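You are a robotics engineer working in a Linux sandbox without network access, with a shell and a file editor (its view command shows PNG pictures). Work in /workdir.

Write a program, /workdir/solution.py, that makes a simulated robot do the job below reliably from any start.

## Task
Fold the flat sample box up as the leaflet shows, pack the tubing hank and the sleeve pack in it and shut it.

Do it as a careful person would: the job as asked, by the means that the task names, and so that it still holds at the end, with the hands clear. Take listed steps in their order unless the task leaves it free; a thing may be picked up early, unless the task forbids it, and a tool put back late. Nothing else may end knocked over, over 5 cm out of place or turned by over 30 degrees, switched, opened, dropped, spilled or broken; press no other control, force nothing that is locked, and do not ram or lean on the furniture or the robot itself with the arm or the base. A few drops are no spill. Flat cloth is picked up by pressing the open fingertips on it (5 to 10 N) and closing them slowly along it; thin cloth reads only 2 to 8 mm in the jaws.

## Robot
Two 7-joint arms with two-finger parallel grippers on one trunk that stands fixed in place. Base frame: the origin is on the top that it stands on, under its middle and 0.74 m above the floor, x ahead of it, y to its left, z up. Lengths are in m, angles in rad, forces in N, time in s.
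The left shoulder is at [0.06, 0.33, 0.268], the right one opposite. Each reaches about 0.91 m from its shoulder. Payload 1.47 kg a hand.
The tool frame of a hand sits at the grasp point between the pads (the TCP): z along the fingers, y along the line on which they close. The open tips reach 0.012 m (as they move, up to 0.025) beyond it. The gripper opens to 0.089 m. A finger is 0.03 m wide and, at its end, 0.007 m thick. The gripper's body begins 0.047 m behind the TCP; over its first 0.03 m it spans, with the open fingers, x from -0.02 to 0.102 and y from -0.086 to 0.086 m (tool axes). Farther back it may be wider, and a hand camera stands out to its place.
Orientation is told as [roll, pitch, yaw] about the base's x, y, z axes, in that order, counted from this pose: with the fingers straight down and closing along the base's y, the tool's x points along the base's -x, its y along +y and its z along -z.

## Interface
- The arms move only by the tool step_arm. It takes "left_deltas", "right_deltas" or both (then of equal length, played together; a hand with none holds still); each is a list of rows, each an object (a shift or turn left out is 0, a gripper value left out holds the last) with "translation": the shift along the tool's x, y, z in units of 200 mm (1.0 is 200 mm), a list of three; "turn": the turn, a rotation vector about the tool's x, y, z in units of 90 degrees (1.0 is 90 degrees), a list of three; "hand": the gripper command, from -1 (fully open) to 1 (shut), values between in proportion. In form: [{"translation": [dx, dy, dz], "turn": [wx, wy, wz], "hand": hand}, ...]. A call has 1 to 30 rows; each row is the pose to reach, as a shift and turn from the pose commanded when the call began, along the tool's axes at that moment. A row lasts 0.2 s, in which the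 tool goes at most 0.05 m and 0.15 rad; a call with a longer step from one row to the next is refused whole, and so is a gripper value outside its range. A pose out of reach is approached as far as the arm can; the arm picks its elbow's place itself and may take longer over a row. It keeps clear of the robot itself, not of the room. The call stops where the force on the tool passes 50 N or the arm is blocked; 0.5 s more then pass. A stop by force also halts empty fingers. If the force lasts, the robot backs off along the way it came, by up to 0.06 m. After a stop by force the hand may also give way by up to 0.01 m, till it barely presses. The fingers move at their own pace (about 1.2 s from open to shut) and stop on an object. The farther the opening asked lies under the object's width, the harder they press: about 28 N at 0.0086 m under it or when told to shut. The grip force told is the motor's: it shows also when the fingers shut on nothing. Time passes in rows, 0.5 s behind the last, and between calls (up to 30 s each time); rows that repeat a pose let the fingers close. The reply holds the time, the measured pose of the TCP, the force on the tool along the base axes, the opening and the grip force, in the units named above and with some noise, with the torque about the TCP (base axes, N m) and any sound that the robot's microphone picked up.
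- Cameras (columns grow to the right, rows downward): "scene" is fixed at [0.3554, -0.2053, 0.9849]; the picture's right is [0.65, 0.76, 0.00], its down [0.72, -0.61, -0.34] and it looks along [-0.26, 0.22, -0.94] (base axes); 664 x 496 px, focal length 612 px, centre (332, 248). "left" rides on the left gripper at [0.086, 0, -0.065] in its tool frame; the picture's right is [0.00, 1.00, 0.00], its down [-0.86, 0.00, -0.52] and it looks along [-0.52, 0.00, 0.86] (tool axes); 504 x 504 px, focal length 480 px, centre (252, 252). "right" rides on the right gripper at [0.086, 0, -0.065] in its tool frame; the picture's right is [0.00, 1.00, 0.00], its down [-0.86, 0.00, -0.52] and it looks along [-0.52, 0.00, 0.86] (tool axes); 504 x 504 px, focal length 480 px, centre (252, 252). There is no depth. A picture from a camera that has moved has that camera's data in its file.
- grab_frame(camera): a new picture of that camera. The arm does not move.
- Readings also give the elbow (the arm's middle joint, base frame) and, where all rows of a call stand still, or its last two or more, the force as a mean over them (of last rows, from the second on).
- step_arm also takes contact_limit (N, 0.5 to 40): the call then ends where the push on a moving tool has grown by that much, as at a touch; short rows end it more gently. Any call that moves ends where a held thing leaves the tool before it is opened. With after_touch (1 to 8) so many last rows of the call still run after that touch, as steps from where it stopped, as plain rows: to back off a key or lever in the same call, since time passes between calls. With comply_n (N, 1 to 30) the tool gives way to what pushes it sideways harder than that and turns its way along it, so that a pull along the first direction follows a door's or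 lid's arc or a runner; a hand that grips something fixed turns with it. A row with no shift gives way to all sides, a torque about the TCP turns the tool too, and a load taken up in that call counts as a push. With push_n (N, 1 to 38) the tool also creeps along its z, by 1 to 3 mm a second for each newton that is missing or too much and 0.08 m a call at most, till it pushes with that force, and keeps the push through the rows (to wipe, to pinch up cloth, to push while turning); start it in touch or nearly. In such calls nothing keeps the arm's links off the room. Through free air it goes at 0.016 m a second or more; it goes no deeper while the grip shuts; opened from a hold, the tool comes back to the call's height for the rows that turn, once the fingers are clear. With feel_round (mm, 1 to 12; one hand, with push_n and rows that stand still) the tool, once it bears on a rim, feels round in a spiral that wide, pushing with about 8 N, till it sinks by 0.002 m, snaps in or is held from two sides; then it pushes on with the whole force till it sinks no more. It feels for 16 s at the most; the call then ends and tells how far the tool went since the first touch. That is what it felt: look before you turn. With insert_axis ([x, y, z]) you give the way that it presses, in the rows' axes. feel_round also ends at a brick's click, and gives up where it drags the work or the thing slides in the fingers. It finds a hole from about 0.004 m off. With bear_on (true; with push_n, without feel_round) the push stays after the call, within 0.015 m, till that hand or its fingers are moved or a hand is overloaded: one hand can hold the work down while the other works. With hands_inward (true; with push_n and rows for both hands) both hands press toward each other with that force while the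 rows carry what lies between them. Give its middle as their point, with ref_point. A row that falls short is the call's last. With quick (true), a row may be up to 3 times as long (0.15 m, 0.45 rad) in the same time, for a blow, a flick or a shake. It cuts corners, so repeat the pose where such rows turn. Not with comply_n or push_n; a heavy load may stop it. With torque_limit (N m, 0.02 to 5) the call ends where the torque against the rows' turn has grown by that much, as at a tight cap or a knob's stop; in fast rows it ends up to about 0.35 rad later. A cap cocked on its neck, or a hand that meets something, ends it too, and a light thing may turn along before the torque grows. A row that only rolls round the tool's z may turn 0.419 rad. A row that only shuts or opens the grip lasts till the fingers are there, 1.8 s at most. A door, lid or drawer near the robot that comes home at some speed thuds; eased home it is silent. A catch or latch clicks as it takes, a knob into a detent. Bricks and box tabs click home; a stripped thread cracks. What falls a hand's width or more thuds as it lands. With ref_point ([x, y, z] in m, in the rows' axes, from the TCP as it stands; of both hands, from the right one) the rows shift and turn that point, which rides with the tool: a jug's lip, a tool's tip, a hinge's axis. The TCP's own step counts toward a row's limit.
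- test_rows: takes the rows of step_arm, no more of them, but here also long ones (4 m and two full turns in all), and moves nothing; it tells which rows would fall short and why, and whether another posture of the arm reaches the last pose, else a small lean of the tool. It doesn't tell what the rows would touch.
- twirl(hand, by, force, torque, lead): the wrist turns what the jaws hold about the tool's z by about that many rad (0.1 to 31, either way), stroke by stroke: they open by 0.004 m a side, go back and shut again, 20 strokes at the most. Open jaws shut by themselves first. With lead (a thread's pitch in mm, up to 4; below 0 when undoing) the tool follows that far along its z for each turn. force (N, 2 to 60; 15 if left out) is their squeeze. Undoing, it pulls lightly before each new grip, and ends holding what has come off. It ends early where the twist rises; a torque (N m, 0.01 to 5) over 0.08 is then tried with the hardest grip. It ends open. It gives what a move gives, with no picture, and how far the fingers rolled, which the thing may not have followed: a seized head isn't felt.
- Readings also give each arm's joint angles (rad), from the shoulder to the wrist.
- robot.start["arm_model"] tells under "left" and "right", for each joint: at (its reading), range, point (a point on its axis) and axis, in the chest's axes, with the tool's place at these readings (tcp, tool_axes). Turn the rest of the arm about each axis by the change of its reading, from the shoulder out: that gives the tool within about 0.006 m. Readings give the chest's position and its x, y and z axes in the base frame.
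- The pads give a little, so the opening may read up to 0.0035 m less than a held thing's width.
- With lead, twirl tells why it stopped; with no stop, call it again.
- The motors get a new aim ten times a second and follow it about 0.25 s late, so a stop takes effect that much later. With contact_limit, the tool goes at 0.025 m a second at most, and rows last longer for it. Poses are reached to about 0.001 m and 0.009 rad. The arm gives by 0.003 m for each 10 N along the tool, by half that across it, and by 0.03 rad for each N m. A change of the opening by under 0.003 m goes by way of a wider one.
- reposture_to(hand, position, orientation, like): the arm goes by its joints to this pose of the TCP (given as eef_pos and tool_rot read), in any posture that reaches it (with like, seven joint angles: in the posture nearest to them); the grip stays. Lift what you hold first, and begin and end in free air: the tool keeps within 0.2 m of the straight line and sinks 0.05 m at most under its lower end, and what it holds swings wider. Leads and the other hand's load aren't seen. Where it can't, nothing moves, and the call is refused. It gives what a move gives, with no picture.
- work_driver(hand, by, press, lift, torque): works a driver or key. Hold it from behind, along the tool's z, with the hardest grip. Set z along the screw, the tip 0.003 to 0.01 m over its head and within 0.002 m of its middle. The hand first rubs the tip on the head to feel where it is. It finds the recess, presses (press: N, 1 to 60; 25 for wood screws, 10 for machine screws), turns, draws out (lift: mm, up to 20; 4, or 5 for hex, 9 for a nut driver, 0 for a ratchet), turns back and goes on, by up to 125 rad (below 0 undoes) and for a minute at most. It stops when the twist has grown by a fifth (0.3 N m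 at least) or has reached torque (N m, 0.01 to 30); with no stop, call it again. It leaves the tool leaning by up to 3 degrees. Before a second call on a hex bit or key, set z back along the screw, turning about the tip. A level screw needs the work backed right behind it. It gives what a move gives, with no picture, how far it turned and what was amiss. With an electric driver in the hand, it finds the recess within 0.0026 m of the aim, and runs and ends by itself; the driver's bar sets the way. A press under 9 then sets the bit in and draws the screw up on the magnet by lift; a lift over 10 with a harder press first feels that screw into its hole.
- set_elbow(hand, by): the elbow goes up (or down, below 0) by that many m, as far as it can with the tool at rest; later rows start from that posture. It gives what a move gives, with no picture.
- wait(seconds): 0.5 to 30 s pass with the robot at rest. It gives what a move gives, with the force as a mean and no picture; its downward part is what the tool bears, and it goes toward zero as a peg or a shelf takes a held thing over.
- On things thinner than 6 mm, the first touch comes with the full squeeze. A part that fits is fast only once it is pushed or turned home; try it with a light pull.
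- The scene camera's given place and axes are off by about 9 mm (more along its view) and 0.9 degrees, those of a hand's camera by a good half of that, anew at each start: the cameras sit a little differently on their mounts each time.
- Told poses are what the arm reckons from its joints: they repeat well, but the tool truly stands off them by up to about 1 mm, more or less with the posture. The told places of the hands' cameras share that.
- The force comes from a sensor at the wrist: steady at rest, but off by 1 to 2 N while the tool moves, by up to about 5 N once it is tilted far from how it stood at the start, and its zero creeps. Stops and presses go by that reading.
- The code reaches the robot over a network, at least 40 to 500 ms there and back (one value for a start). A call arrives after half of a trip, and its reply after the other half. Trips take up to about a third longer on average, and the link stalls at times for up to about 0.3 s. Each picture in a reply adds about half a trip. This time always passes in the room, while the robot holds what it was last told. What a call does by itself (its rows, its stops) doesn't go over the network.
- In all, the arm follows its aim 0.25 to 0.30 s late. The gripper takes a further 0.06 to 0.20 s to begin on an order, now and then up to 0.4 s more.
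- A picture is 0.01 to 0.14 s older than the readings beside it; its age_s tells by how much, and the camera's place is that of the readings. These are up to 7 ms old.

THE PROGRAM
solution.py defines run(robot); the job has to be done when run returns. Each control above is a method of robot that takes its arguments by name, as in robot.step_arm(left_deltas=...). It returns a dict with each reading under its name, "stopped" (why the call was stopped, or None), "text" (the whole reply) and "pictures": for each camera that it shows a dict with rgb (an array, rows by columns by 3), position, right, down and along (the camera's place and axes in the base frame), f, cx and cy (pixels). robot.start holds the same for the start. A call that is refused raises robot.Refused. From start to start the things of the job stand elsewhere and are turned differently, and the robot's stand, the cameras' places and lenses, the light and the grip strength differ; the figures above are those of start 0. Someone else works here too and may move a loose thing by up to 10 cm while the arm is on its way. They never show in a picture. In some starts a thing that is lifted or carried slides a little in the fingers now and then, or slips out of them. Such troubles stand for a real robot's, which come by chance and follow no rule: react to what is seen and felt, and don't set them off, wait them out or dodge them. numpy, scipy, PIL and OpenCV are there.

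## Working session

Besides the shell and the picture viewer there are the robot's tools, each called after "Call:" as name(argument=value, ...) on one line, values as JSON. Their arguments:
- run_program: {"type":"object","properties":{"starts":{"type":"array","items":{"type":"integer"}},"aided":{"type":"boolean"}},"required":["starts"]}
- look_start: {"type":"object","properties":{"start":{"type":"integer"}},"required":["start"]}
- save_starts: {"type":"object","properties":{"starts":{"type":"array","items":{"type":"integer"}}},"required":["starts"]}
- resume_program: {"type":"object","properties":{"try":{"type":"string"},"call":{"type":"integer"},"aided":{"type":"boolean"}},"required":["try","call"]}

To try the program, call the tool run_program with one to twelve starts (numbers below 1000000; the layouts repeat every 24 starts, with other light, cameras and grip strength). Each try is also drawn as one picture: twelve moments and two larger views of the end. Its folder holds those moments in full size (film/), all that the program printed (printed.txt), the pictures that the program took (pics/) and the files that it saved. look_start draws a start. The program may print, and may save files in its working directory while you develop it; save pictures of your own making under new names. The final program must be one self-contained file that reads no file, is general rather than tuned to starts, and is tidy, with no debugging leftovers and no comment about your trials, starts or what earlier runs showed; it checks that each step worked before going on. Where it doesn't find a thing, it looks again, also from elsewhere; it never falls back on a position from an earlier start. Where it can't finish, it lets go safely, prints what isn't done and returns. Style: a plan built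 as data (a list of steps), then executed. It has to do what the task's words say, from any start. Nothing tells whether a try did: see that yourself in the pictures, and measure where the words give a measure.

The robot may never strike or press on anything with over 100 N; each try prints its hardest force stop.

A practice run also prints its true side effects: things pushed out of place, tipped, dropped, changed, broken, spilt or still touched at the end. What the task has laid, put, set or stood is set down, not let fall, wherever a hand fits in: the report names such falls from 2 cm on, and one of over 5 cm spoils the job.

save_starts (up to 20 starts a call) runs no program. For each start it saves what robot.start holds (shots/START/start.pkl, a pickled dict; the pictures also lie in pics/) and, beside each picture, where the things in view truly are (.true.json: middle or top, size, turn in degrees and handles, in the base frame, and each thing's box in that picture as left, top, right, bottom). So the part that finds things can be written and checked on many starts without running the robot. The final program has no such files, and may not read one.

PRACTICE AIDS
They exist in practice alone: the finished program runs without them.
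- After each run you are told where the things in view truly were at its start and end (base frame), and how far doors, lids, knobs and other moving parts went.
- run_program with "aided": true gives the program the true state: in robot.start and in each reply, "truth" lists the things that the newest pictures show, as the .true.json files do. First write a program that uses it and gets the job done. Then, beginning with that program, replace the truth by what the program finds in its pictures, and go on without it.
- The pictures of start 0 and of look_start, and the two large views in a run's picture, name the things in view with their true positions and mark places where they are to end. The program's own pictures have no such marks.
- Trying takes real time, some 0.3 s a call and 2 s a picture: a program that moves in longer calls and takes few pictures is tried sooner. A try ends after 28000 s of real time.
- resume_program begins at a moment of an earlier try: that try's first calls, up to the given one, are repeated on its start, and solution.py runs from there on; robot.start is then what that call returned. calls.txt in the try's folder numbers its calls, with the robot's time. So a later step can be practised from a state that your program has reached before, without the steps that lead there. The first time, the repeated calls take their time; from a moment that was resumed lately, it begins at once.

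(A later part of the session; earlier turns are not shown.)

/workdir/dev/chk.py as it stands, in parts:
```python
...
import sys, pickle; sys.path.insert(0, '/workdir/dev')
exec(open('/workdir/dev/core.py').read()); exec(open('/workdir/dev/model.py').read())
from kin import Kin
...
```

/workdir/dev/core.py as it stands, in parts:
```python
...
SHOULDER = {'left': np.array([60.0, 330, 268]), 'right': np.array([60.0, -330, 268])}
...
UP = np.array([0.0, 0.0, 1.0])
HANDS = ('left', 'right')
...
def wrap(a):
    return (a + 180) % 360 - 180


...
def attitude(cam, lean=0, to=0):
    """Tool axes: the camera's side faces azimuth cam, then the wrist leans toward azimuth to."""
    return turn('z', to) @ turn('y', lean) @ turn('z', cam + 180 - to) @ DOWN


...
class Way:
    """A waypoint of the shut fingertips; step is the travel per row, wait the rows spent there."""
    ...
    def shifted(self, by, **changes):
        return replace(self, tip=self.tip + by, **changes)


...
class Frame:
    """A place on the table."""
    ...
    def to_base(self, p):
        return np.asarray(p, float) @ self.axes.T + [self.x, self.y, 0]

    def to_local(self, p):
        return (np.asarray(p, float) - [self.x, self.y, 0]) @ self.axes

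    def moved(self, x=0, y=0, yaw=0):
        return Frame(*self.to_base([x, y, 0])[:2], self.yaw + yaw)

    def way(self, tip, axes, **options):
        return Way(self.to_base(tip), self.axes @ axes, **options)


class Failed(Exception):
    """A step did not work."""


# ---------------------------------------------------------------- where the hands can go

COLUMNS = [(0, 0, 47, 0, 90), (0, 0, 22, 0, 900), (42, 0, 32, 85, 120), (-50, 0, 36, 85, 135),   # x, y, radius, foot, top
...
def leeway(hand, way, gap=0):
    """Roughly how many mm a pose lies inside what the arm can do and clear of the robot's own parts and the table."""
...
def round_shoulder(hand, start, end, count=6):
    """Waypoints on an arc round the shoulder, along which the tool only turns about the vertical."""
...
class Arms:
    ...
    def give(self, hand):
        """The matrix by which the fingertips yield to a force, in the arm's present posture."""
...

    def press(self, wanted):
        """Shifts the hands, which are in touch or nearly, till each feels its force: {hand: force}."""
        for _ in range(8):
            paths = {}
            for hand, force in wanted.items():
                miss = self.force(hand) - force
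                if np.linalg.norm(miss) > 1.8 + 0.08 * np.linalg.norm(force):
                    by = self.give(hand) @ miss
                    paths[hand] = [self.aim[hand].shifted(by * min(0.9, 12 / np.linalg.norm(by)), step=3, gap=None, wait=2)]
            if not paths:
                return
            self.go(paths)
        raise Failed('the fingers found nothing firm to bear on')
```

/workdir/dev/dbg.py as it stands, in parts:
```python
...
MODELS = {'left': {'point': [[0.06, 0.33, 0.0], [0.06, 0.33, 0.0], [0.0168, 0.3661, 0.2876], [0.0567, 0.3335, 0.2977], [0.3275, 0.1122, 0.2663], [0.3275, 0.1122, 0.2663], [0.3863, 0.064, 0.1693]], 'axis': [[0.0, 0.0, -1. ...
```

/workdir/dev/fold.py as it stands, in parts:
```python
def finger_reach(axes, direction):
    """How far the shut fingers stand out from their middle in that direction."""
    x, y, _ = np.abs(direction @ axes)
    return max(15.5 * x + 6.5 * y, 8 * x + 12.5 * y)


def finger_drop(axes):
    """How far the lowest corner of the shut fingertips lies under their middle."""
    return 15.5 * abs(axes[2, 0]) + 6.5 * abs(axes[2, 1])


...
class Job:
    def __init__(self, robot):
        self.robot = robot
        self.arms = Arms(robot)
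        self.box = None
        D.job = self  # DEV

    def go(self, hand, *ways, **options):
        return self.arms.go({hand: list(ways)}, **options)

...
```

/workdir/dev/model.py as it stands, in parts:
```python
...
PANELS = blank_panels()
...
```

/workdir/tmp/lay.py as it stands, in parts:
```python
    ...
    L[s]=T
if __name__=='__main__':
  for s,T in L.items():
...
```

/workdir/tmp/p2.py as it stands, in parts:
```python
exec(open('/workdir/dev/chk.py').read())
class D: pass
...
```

View /workdir/tmp/m.png

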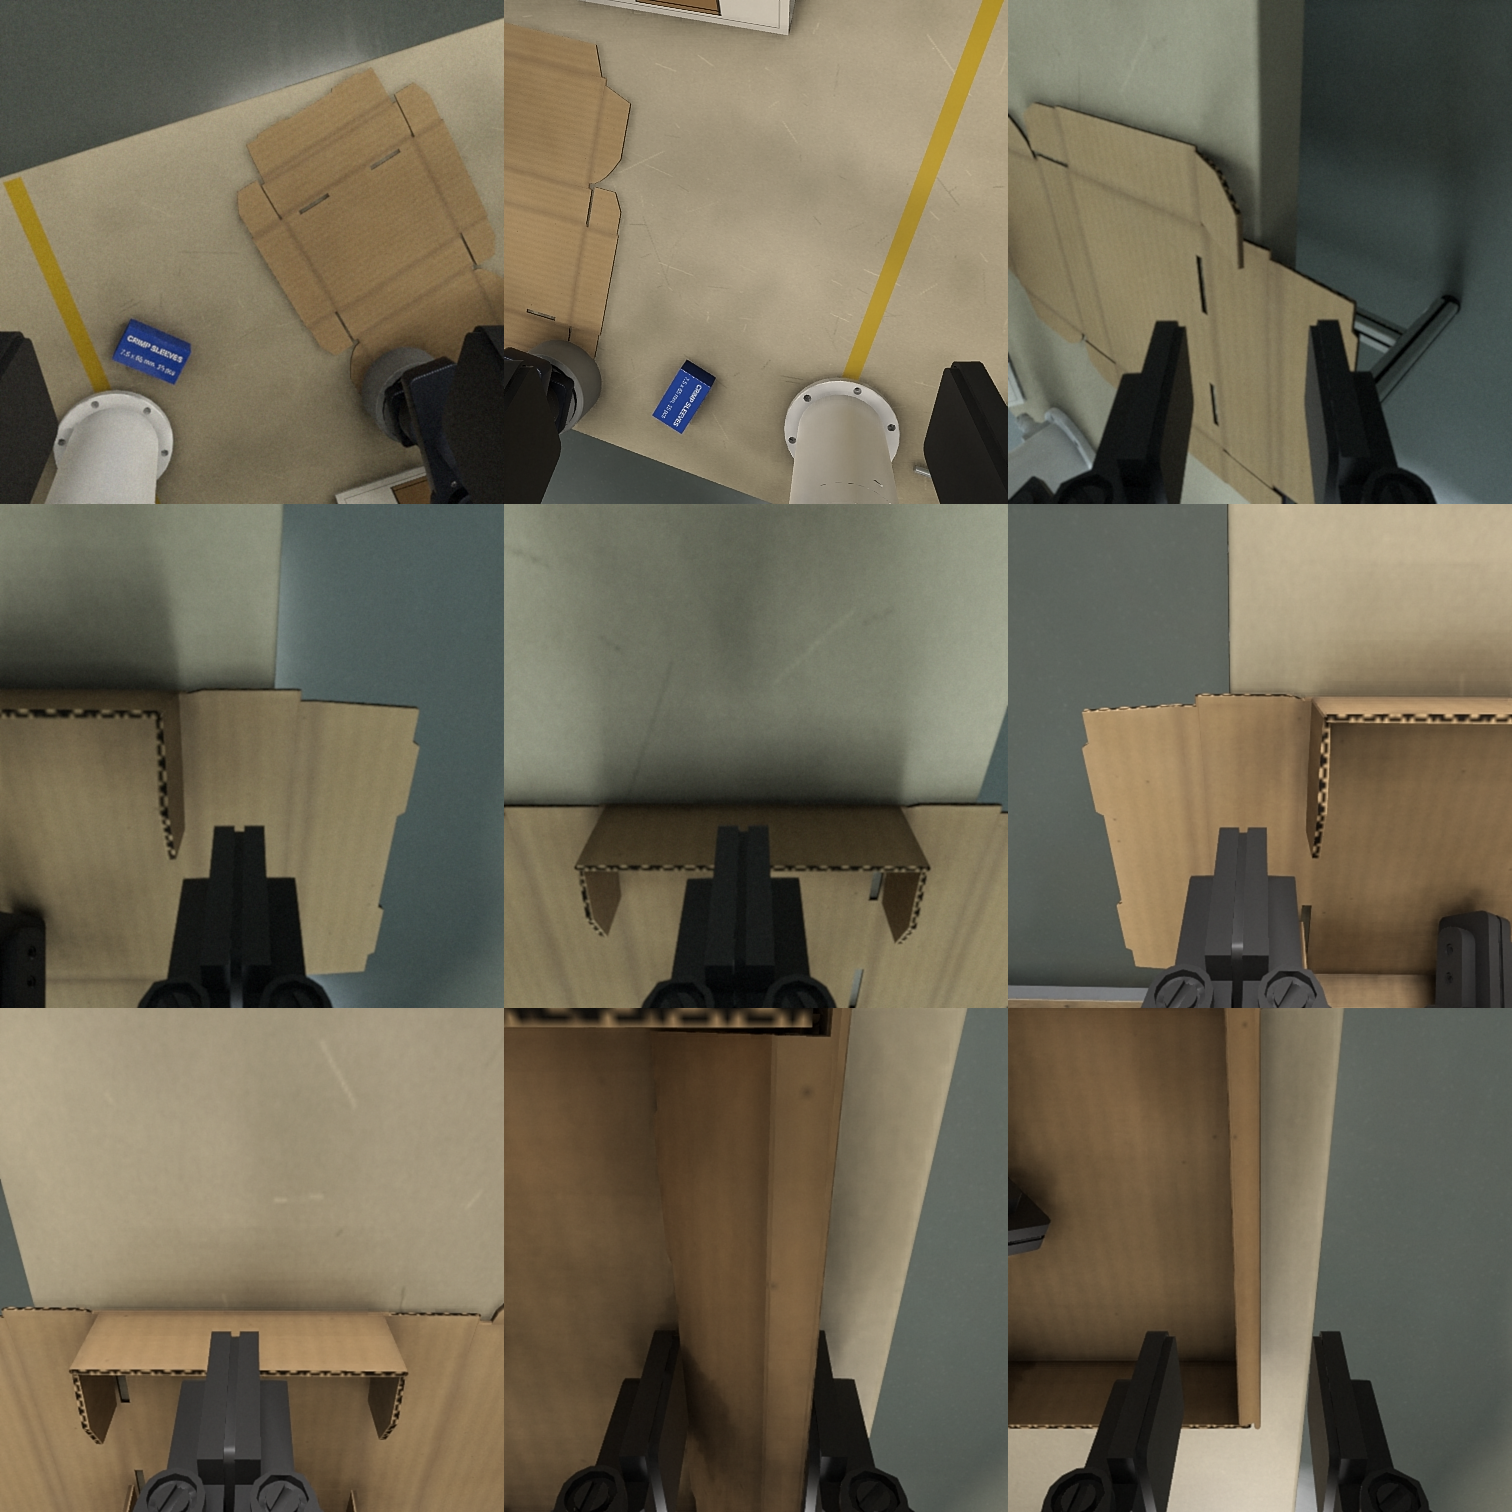

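```bash
cd /workdir; cp dev/fold.py dev/fold_old.py; cp dev/core.py dev/core_old.py
python3 - <<'E'
s=open('dev/core.py').read()
old=s[s.index("    def press(self, wanted):"):]
new='''    def press(self, wanted):
        """Shifts the hands, which are in touch or nearly, till each feels its force: {hand: force}."""
        for attempt in range(9):
            paths = {}
            for hand, force in wanted.items():
                miss = self.force(hand) - force
                if np.linalg.norm(miss) > (1.8 + 0.08 * np.linalg.norm(force)) * (1 + attempt // 5):
                    by = self.give(hand) @ miss
                    by *= min(0.9 if attempt < 3 else 0.6, 9 / np.linalg.norm(by))
                    paths[hand] = [self.aim[hand].shifted(by, step=1.5, gap=None, wait=2)]
            if not paths:
                return
            self.go(paths)
        raise Failed('the fingers found nothing firm to bear on')
'''
s=s.replace(old,new)
s=s.replace('''    def way(self, tip, axes, **options):
        return Way(self.to_base(tip), self.axes @ axes, **options)
''','''    def way(self, tip, axes, **options):
        return Way(self.to_base(tip), self.axes @ axes, **options)

    def toward(self, goal, share):
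        return Frame(self.x + share * (goal.x - self.x), self.y + share * (goal.y - self.y),
                     self.yaw + share * wrap(goal.yaw - self.yaw))

    def near(self, other, mm, degrees=180):
        return math.hypot(self.x - other.x, self.y - other.y) <= mm and abs(wrap(self.yaw - other.yaw)) <= degrees
''')
s=s.replace("self.robot = robot\n        self.reply = robot.start\n        self.models = robot.start.get('arm_model') or MODELS","self.robot = robot\n        self.reply = robot.start\n        self.models = robot.start.get('arm_model') or MODELS")
open('dev/core.py','w').write(s)
E
cat > dev/plan.py <<'E'


# ---------------------------------------------------------------- choosing how to reach

HAND_AT = {1: 'left', -1: 'right'}   # the hand that works at the box's +x and -x side while the lid points to the robot
SIDE_NAME = {1: 'right', -1: 'left'}
TABLE_REACH = 295                    # nothing is pressed or set down farther ahead than this
SIDES_PLACE = Frame(248, 0, 90)
FRONT_PLACE = Frame(240, -5, 38)
LID_PLACE = Frame(222, -60, 0)
BLANK_MIDDLE = 45                    # along the box's y
PRESS_POINTS = [(s * x, y, 3) for s in (1, -1) for x, y in (
    (101, -85), (101, -35), (101, 0), (101, 35), (101, 83), (91, 172), (45, -128), (40, 236))]


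def finger_reach(axes, direction):
    """How far the shut fingers stand out from their middle in that direction."""
    x, y, _ = np.abs(direction @ axes)
    return max(15.5 * x + 6.5 * y, 8 * x + 12.5 * y)


def finger_drop(axes):
    """How far the lowest corner of the shut fingertips lies under their middle."""
    return 15.5 * abs(axes[2, 0]) + 6.5 * abs(axes[2, 1])


def blank_between(start, goal, share):
    """A place of the flat blank as it turns about its middle on the way to the goal."""
    return start.moved(y=BLANK_MIDDLE).toward(goal.moved(y=BLANK_MIDDLE), share).moved(y=-BLANK_MIDDLE)


def plan_drag(start, goal):
    """The paths of two fingers that press on the flat blank and take it as far toward the goal as they can."""
    for share in (1, 0.8, 0.6, 0.45, 0.33, 0.25, 0.18, 0.12):
        places = [blank_between(start, goal, t) for t in np.linspace(0, share, 7)]
        paths = [[Way(place.to_base(point), attitude(place.yaw - places[3].yaw), step=4) for place in places]
                 for point in PRESS_POINTS]
        room = {hand: [min(min(leeway(hand, way), TABLE_REACH + 8 - way.tip[0], 30) for way in path) for path in paths]
                for hand in HANDS}
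        pairs = [(min(room['left'][a], room['right'][b]) + 40 * math.dist(PRESS_POINTS[a], PRESS_POINTS[b]) / 200, a, b)
                 for a, b in itertools.permutations(range(len(paths)), 2)
                 if min(room['left'][a], room['right'][b]) > 8 and math.dist(PRESS_POINTS[a], PRESS_POINTS[b]) > 190
                 and all(one.tip[1] - other.tip[1] > 155 for one, other in zip(paths[a], paths[b]))]
        if pairs:
            _, a, b = max(pairs)
            return {'left': paths[a], 'right': paths[b]}, places[-1]
    raise Failed('the hands cannot reach the blank')


def work_area(start):
    """The floor plan of all that the box sweeps over till it is shut, as a polygon."""
    corners = [(*corner, 0) for panel in PANELS.values() for corner in panel[3]]
    shares = np.linspace(0, 1, 12)
    places = ([blank_between(start, SIDES_PLACE, t) for t in shares] + [SIDES_PLACE.toward(FRONT_PLACE, t) for t in shares]
              + [FRONT_PLACE.toward(LID_PLACE, t) for t in shares[:1]])
    points = [place.to_base(corners) for place in places]
    points += [FRONT_PLACE.toward(LID_PLACE, t).to_base([c for c in corners if c[1] > -65]) for t in shares]
    points.append(LID_PLACE.to_base([(-45, 275, 0), (5, 275, 0), (-150, 185, 0), (150, 185, 0)]))   # the fingers at the flaps
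    return cv2.convexHull(np.concatenate(points)[:, :2].astype(np.float32))


@dataclass(frozen=True)
class Grip:
    """How a thing is taken, in its own frame: where, with the camera's side toward which azimuth, and its width there."""
    x: float
    y: float
    cam: float
    width: float
    opening: float
    askew: float = 0   # by this much the closing jaws turn it

    def way(self, place, lean, z=0, **options):
        axes = attitude(self.cam + self.askew, lean, self.cam + self.askew)
        return place.way([self.x, self.y, z + 2 + finger_drop(axes)], axes, **options)


BY_WALL = [Grip(0, 30.5, cam, 22, 37) for cam in (0, 180)]
LENGTHWISE = [Grip(0, 0, cam, 70, 88) for cam in (90, -90)]
CROSSWISE = [Grip(0, 0, cam, 40, 64) for cam in (0, 180)]
CROSSWISE_AWKWARD = [Grip(x, 0, cam, 40, 80, askew) for cam in (0, 180) for x in (-18, 0, 18) for askew in (-24, 0, 24)]


@dataclass(frozen=True)
class Carry:
    hand: str
    grip: Grip
    lean: float
    source: Frame
    goal: Frame


def plan_carry(sources, goals, grips, clear, free):
    """The way to carry a thing that leaves the arm the most leeway throughout, or None.

    free(way, gap) tells whether the hand is clear of the other things there."""
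    best = (-math.inf, None)
    for hand, lean, grip, source in itertools.product(HANDS, (0, 10, 20, 28, 34, -15, -30), grips, sources):
        start = grip.way(source, lean)
        cost = abs(lean) / 2 + abs(grip.askew) / 3 + abs(grip.x) / 3 + 20 * (SHOULDER[hand][1] * source.y < 0)
        first = min(leeway(hand, start, grip.opening), leeway(hand, start.shifted(70 * UP), grip.opening), 30)
        if first <= 0 or first - cost <= best[0] or not free(start, grip.opening):
            continue
        for goal in goals:
            end = replace(grip, askew=0).way(goal, lean)
            arc = round_shoulder(hand, start.shifted(clear * UP), end.shifted(clear * UP))
            least = min(first, *[leeway(hand, way, grip.width) for way in (*arc, end)])
            if least > 0 and least - cost > best[0] and free(end, grip.width + 9):
                best = (least - cost, Carry(hand, grip, lean, source, goal))
    return best[1]
E
cat > tmp/p3.py <<'E'
exec(open('/workdir/dev/chk.py').read()); exec(open('/workdir/dev/plan.py').read())
import json,time
L=[(168,-45,58,191,-287,202,204,30),(186,-116,96,215,-300,295,160,-26),(204,-60,64,226,-322,1,148,129),(197,-48,94,203,-279,32,187,43),(165,-39,110,261,-258,207,204,-92),(159,-19,99,196,-301,106,161,65),(165,-48,106,252,-227,113,159,-71),(161,-41,82,185,-273,218,220,33),(216,-59,74,186,-371,223,150,-159),(197,-16,103,152,-256,151,253,-135),(175,-83,82,257,-316,23,104,-99),(189,-40,76,216,-278,108,175,106),(132,-105,96,223,-302,119,106,82),(250,-114,101,220,-376,188,91,-36),(179,-103,92,257,-326,141,218,-170),(168,-83,84,203,-314,90,188,-140),(220,-92,75,225,-339,143,97,112),(126,90,-87,228,330,39,-151,166),(150,52,-95,245,287,313,-115,-118),(158,-88,74,196,-346,162,245,-126),(262,-65,73,229,-285,313,204,161),(256,-103,107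,223,-319,254,94,-131),(197,-75,112,193,-325,93,141,-77),(197,-23,109,205,-285,238,175,49)]
if __name__=='__main__':
  for i,(x,y,a,hx,hy,px,py,pa) in enumerate(L):
    t0=time.time(); b=Frame(x,y,a); W_=work_area(b); out=[]
    while not b.near(SIDES_PLACE,1,1) and len(out)<12:
        try: P,e=plan_drag(b,SIDES_PLACE)
        except Failed: out.append('FAIL'); break
        out.append((tuple(b.to_local(P['left'][0].tip)[:2].round().astype(int).tolist()),tuple(b.to_local(P['right'][0].tip)[:2].round().astype(int).tolist()),round(e.yaw))); b=e
    park=Frame(255,math.copysign(300,py),90)
    c=plan_carry([Frame(px,py,pa)],[park,park.moved(yaw=180)],CROSSWISE+LENGTHWISE,14,lambda w,g:True) 
    aw=c is None
    c=c or plan_carry([Frame(px,py,pa)],[park,park.moved(yaw=180)],CROSSWISE_AWKWARD,14,lambda w,g:True)
    print(i,'hank',round(-cv2.pointPolygonTest(W_,(hx,hy),True)-42),'pack',round(-cv2.pointPolygonTest(W_,(px,py),True)-40),str(out).replace(' ',''),c and (c.hand,c.grip.x,c.grip.width,c.grip.askew,c.lean,round(leeway(c.hand,c.grip.way(c.source,c.lean),c.grip.opening))),round(time.time()-t0,1))
  print(-cv2.pointPolygonTest(W_,(255,300),True))
E
python3 tmp/p3.py
```

```text
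0 hank 50 pack -61 [((101,83),(-101,35),90)] ('left', 0, 70, 0, 10, 32) 0.1
1 hank 24 pack -58 [((101,0),(-101,-85),94),((101,0),(-101,-35),90)] ('left', 0, 70, 0, 10, 83) 0.3
2 hank 73 pack -14 [((101,35),(-101,83),90)] ('left', 0, 40, 0, 10, 11) 0.1
3 hank 67 pack -14 [((101,35),(-101,0),90)] ('left', 0, 70, 0, 28, 38) 0.1
4 hank 46 pack -60 [((101,-35),(-101,0),90)] ('left', 0, 70, 0, 10, 29) 0.1
5 hank 94 pack -85 [((101,0),(-101,0),90)] ('left', 0, 70, 0, 20, 43) 0.1
6 hank 15 pack -91 [((101,-35),(-101,0),90)] ('left', 0, 40, 0, 20, 55) 0.1
7 hank 64 pack -41 [((101,35),(-101,-35),90)] ('left', 0, 70, 0, 10, 34) 0.1
8 hank 146 pack -105 [((101,83),(-101,-35),90)] ('left', 0, 70, 0, 10, 84) 0.1
9 hank 48 pack -18 [((101,35),(-101,0),90)] ('left', 0, 70, 0, 28, 44) 0.1
10 hank 61 pack -58 [((101,35),(-101,-85),86),((101,35),(-101,0),90)] ('left', 18, 40, -24, 10, 2) 0.3
11 hank 63 pack -75 [((101,83),(-101,-35),90)] ('left', 0, 40, 0, 20, 52) 0.0
12 hank 43 pack -133 [((101,-35),(-101,-85),92),((101,35),(-101,0),90)] ('left', 0, 70, 0, 10, 36) 0.1
13 hank 90 pack -173 [((101,35),(-101,0),90)] ('left', 0, 70, 0, 10, 51) 0.1
14 hank 63 pack -53 [((101,0),(-101,-85),91),((101,35),(-101,-35),90)] ('left', 0, 70, 0, 28, 53) 0.2
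15 hank 64 pack -54 [((101,0),(-101,-85),87),((101,35),(-101,0),90)] ('left', 0, 70, 0, 20, 28) 0.2
16 hank 75 pack -157 [((101,83),(-101,-35),90)] ('left', 0, 70, 0, 10, 47) 0.1
17 hank 18 pack 2 [((-91,172),(101,35),-66),'FAIL'] ('right', 0, 40, 0, -15, 12) 0.7
18 hank 17 pack -73 [((-101,35),(101,83),-139),((-101,-35),(91,172),-172),((101,-35),(-40,236),-189),((101,-35),(-91,172),-238),((101,0),(-101,83),-270)] ('right', 0, 70, 0, 10, 149) 0.9
19 hank 77 pack -26 [((101,35),(-45,-128),77),((101,35),(-101,-85),85),((101,83),(-101,0),90)] ('left', 0, 70, 0, 28, 58) 0.4
20 hank 58 pack -12 [((101,83),(-101,0),90)] ('left', 0, 70, 0, 10, 90) 0.1
21 hank 36 pack -135 [((101,0),(-101,35),90)] ('left', 0, 70, 0, 10, 128) 0.1
22 hank 69 pack -90 [((101,-35),(-101,0),90)] ('left', 0, 70, 0, 34, 37) 0.1
23 hank 69 pack -76 [((101,0),(-101,35),90)] ('left', 0, 70, 0, 10, 80) 0.0
86.21156834062508
```

```bash
cd /workdir && ls && ls dev
```

```text
__pycache__
dev
pics
runs
shots
solution.py
start0
tmp
base.py
c1.py
chk.py
core.py
core_old.py
dbg.py
e1.py
e2.py
e3.py
e4.py
fold.py
fold_old.py
kin.py
last.sh
lib1.py
mk.sh
model.py
mont.py
ortho.py
plan.py
s1.py
sum.sh
x1.py
x10.py
x11.py
x12.py
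x13.py
x14.py
x15.py
x16.py
x17.py
x18.py
x19.py
x2.py
x20.py
x21.py
x3.py
x4.py
x5.py
x6.py
x7.py
x8.py
x9.py
```

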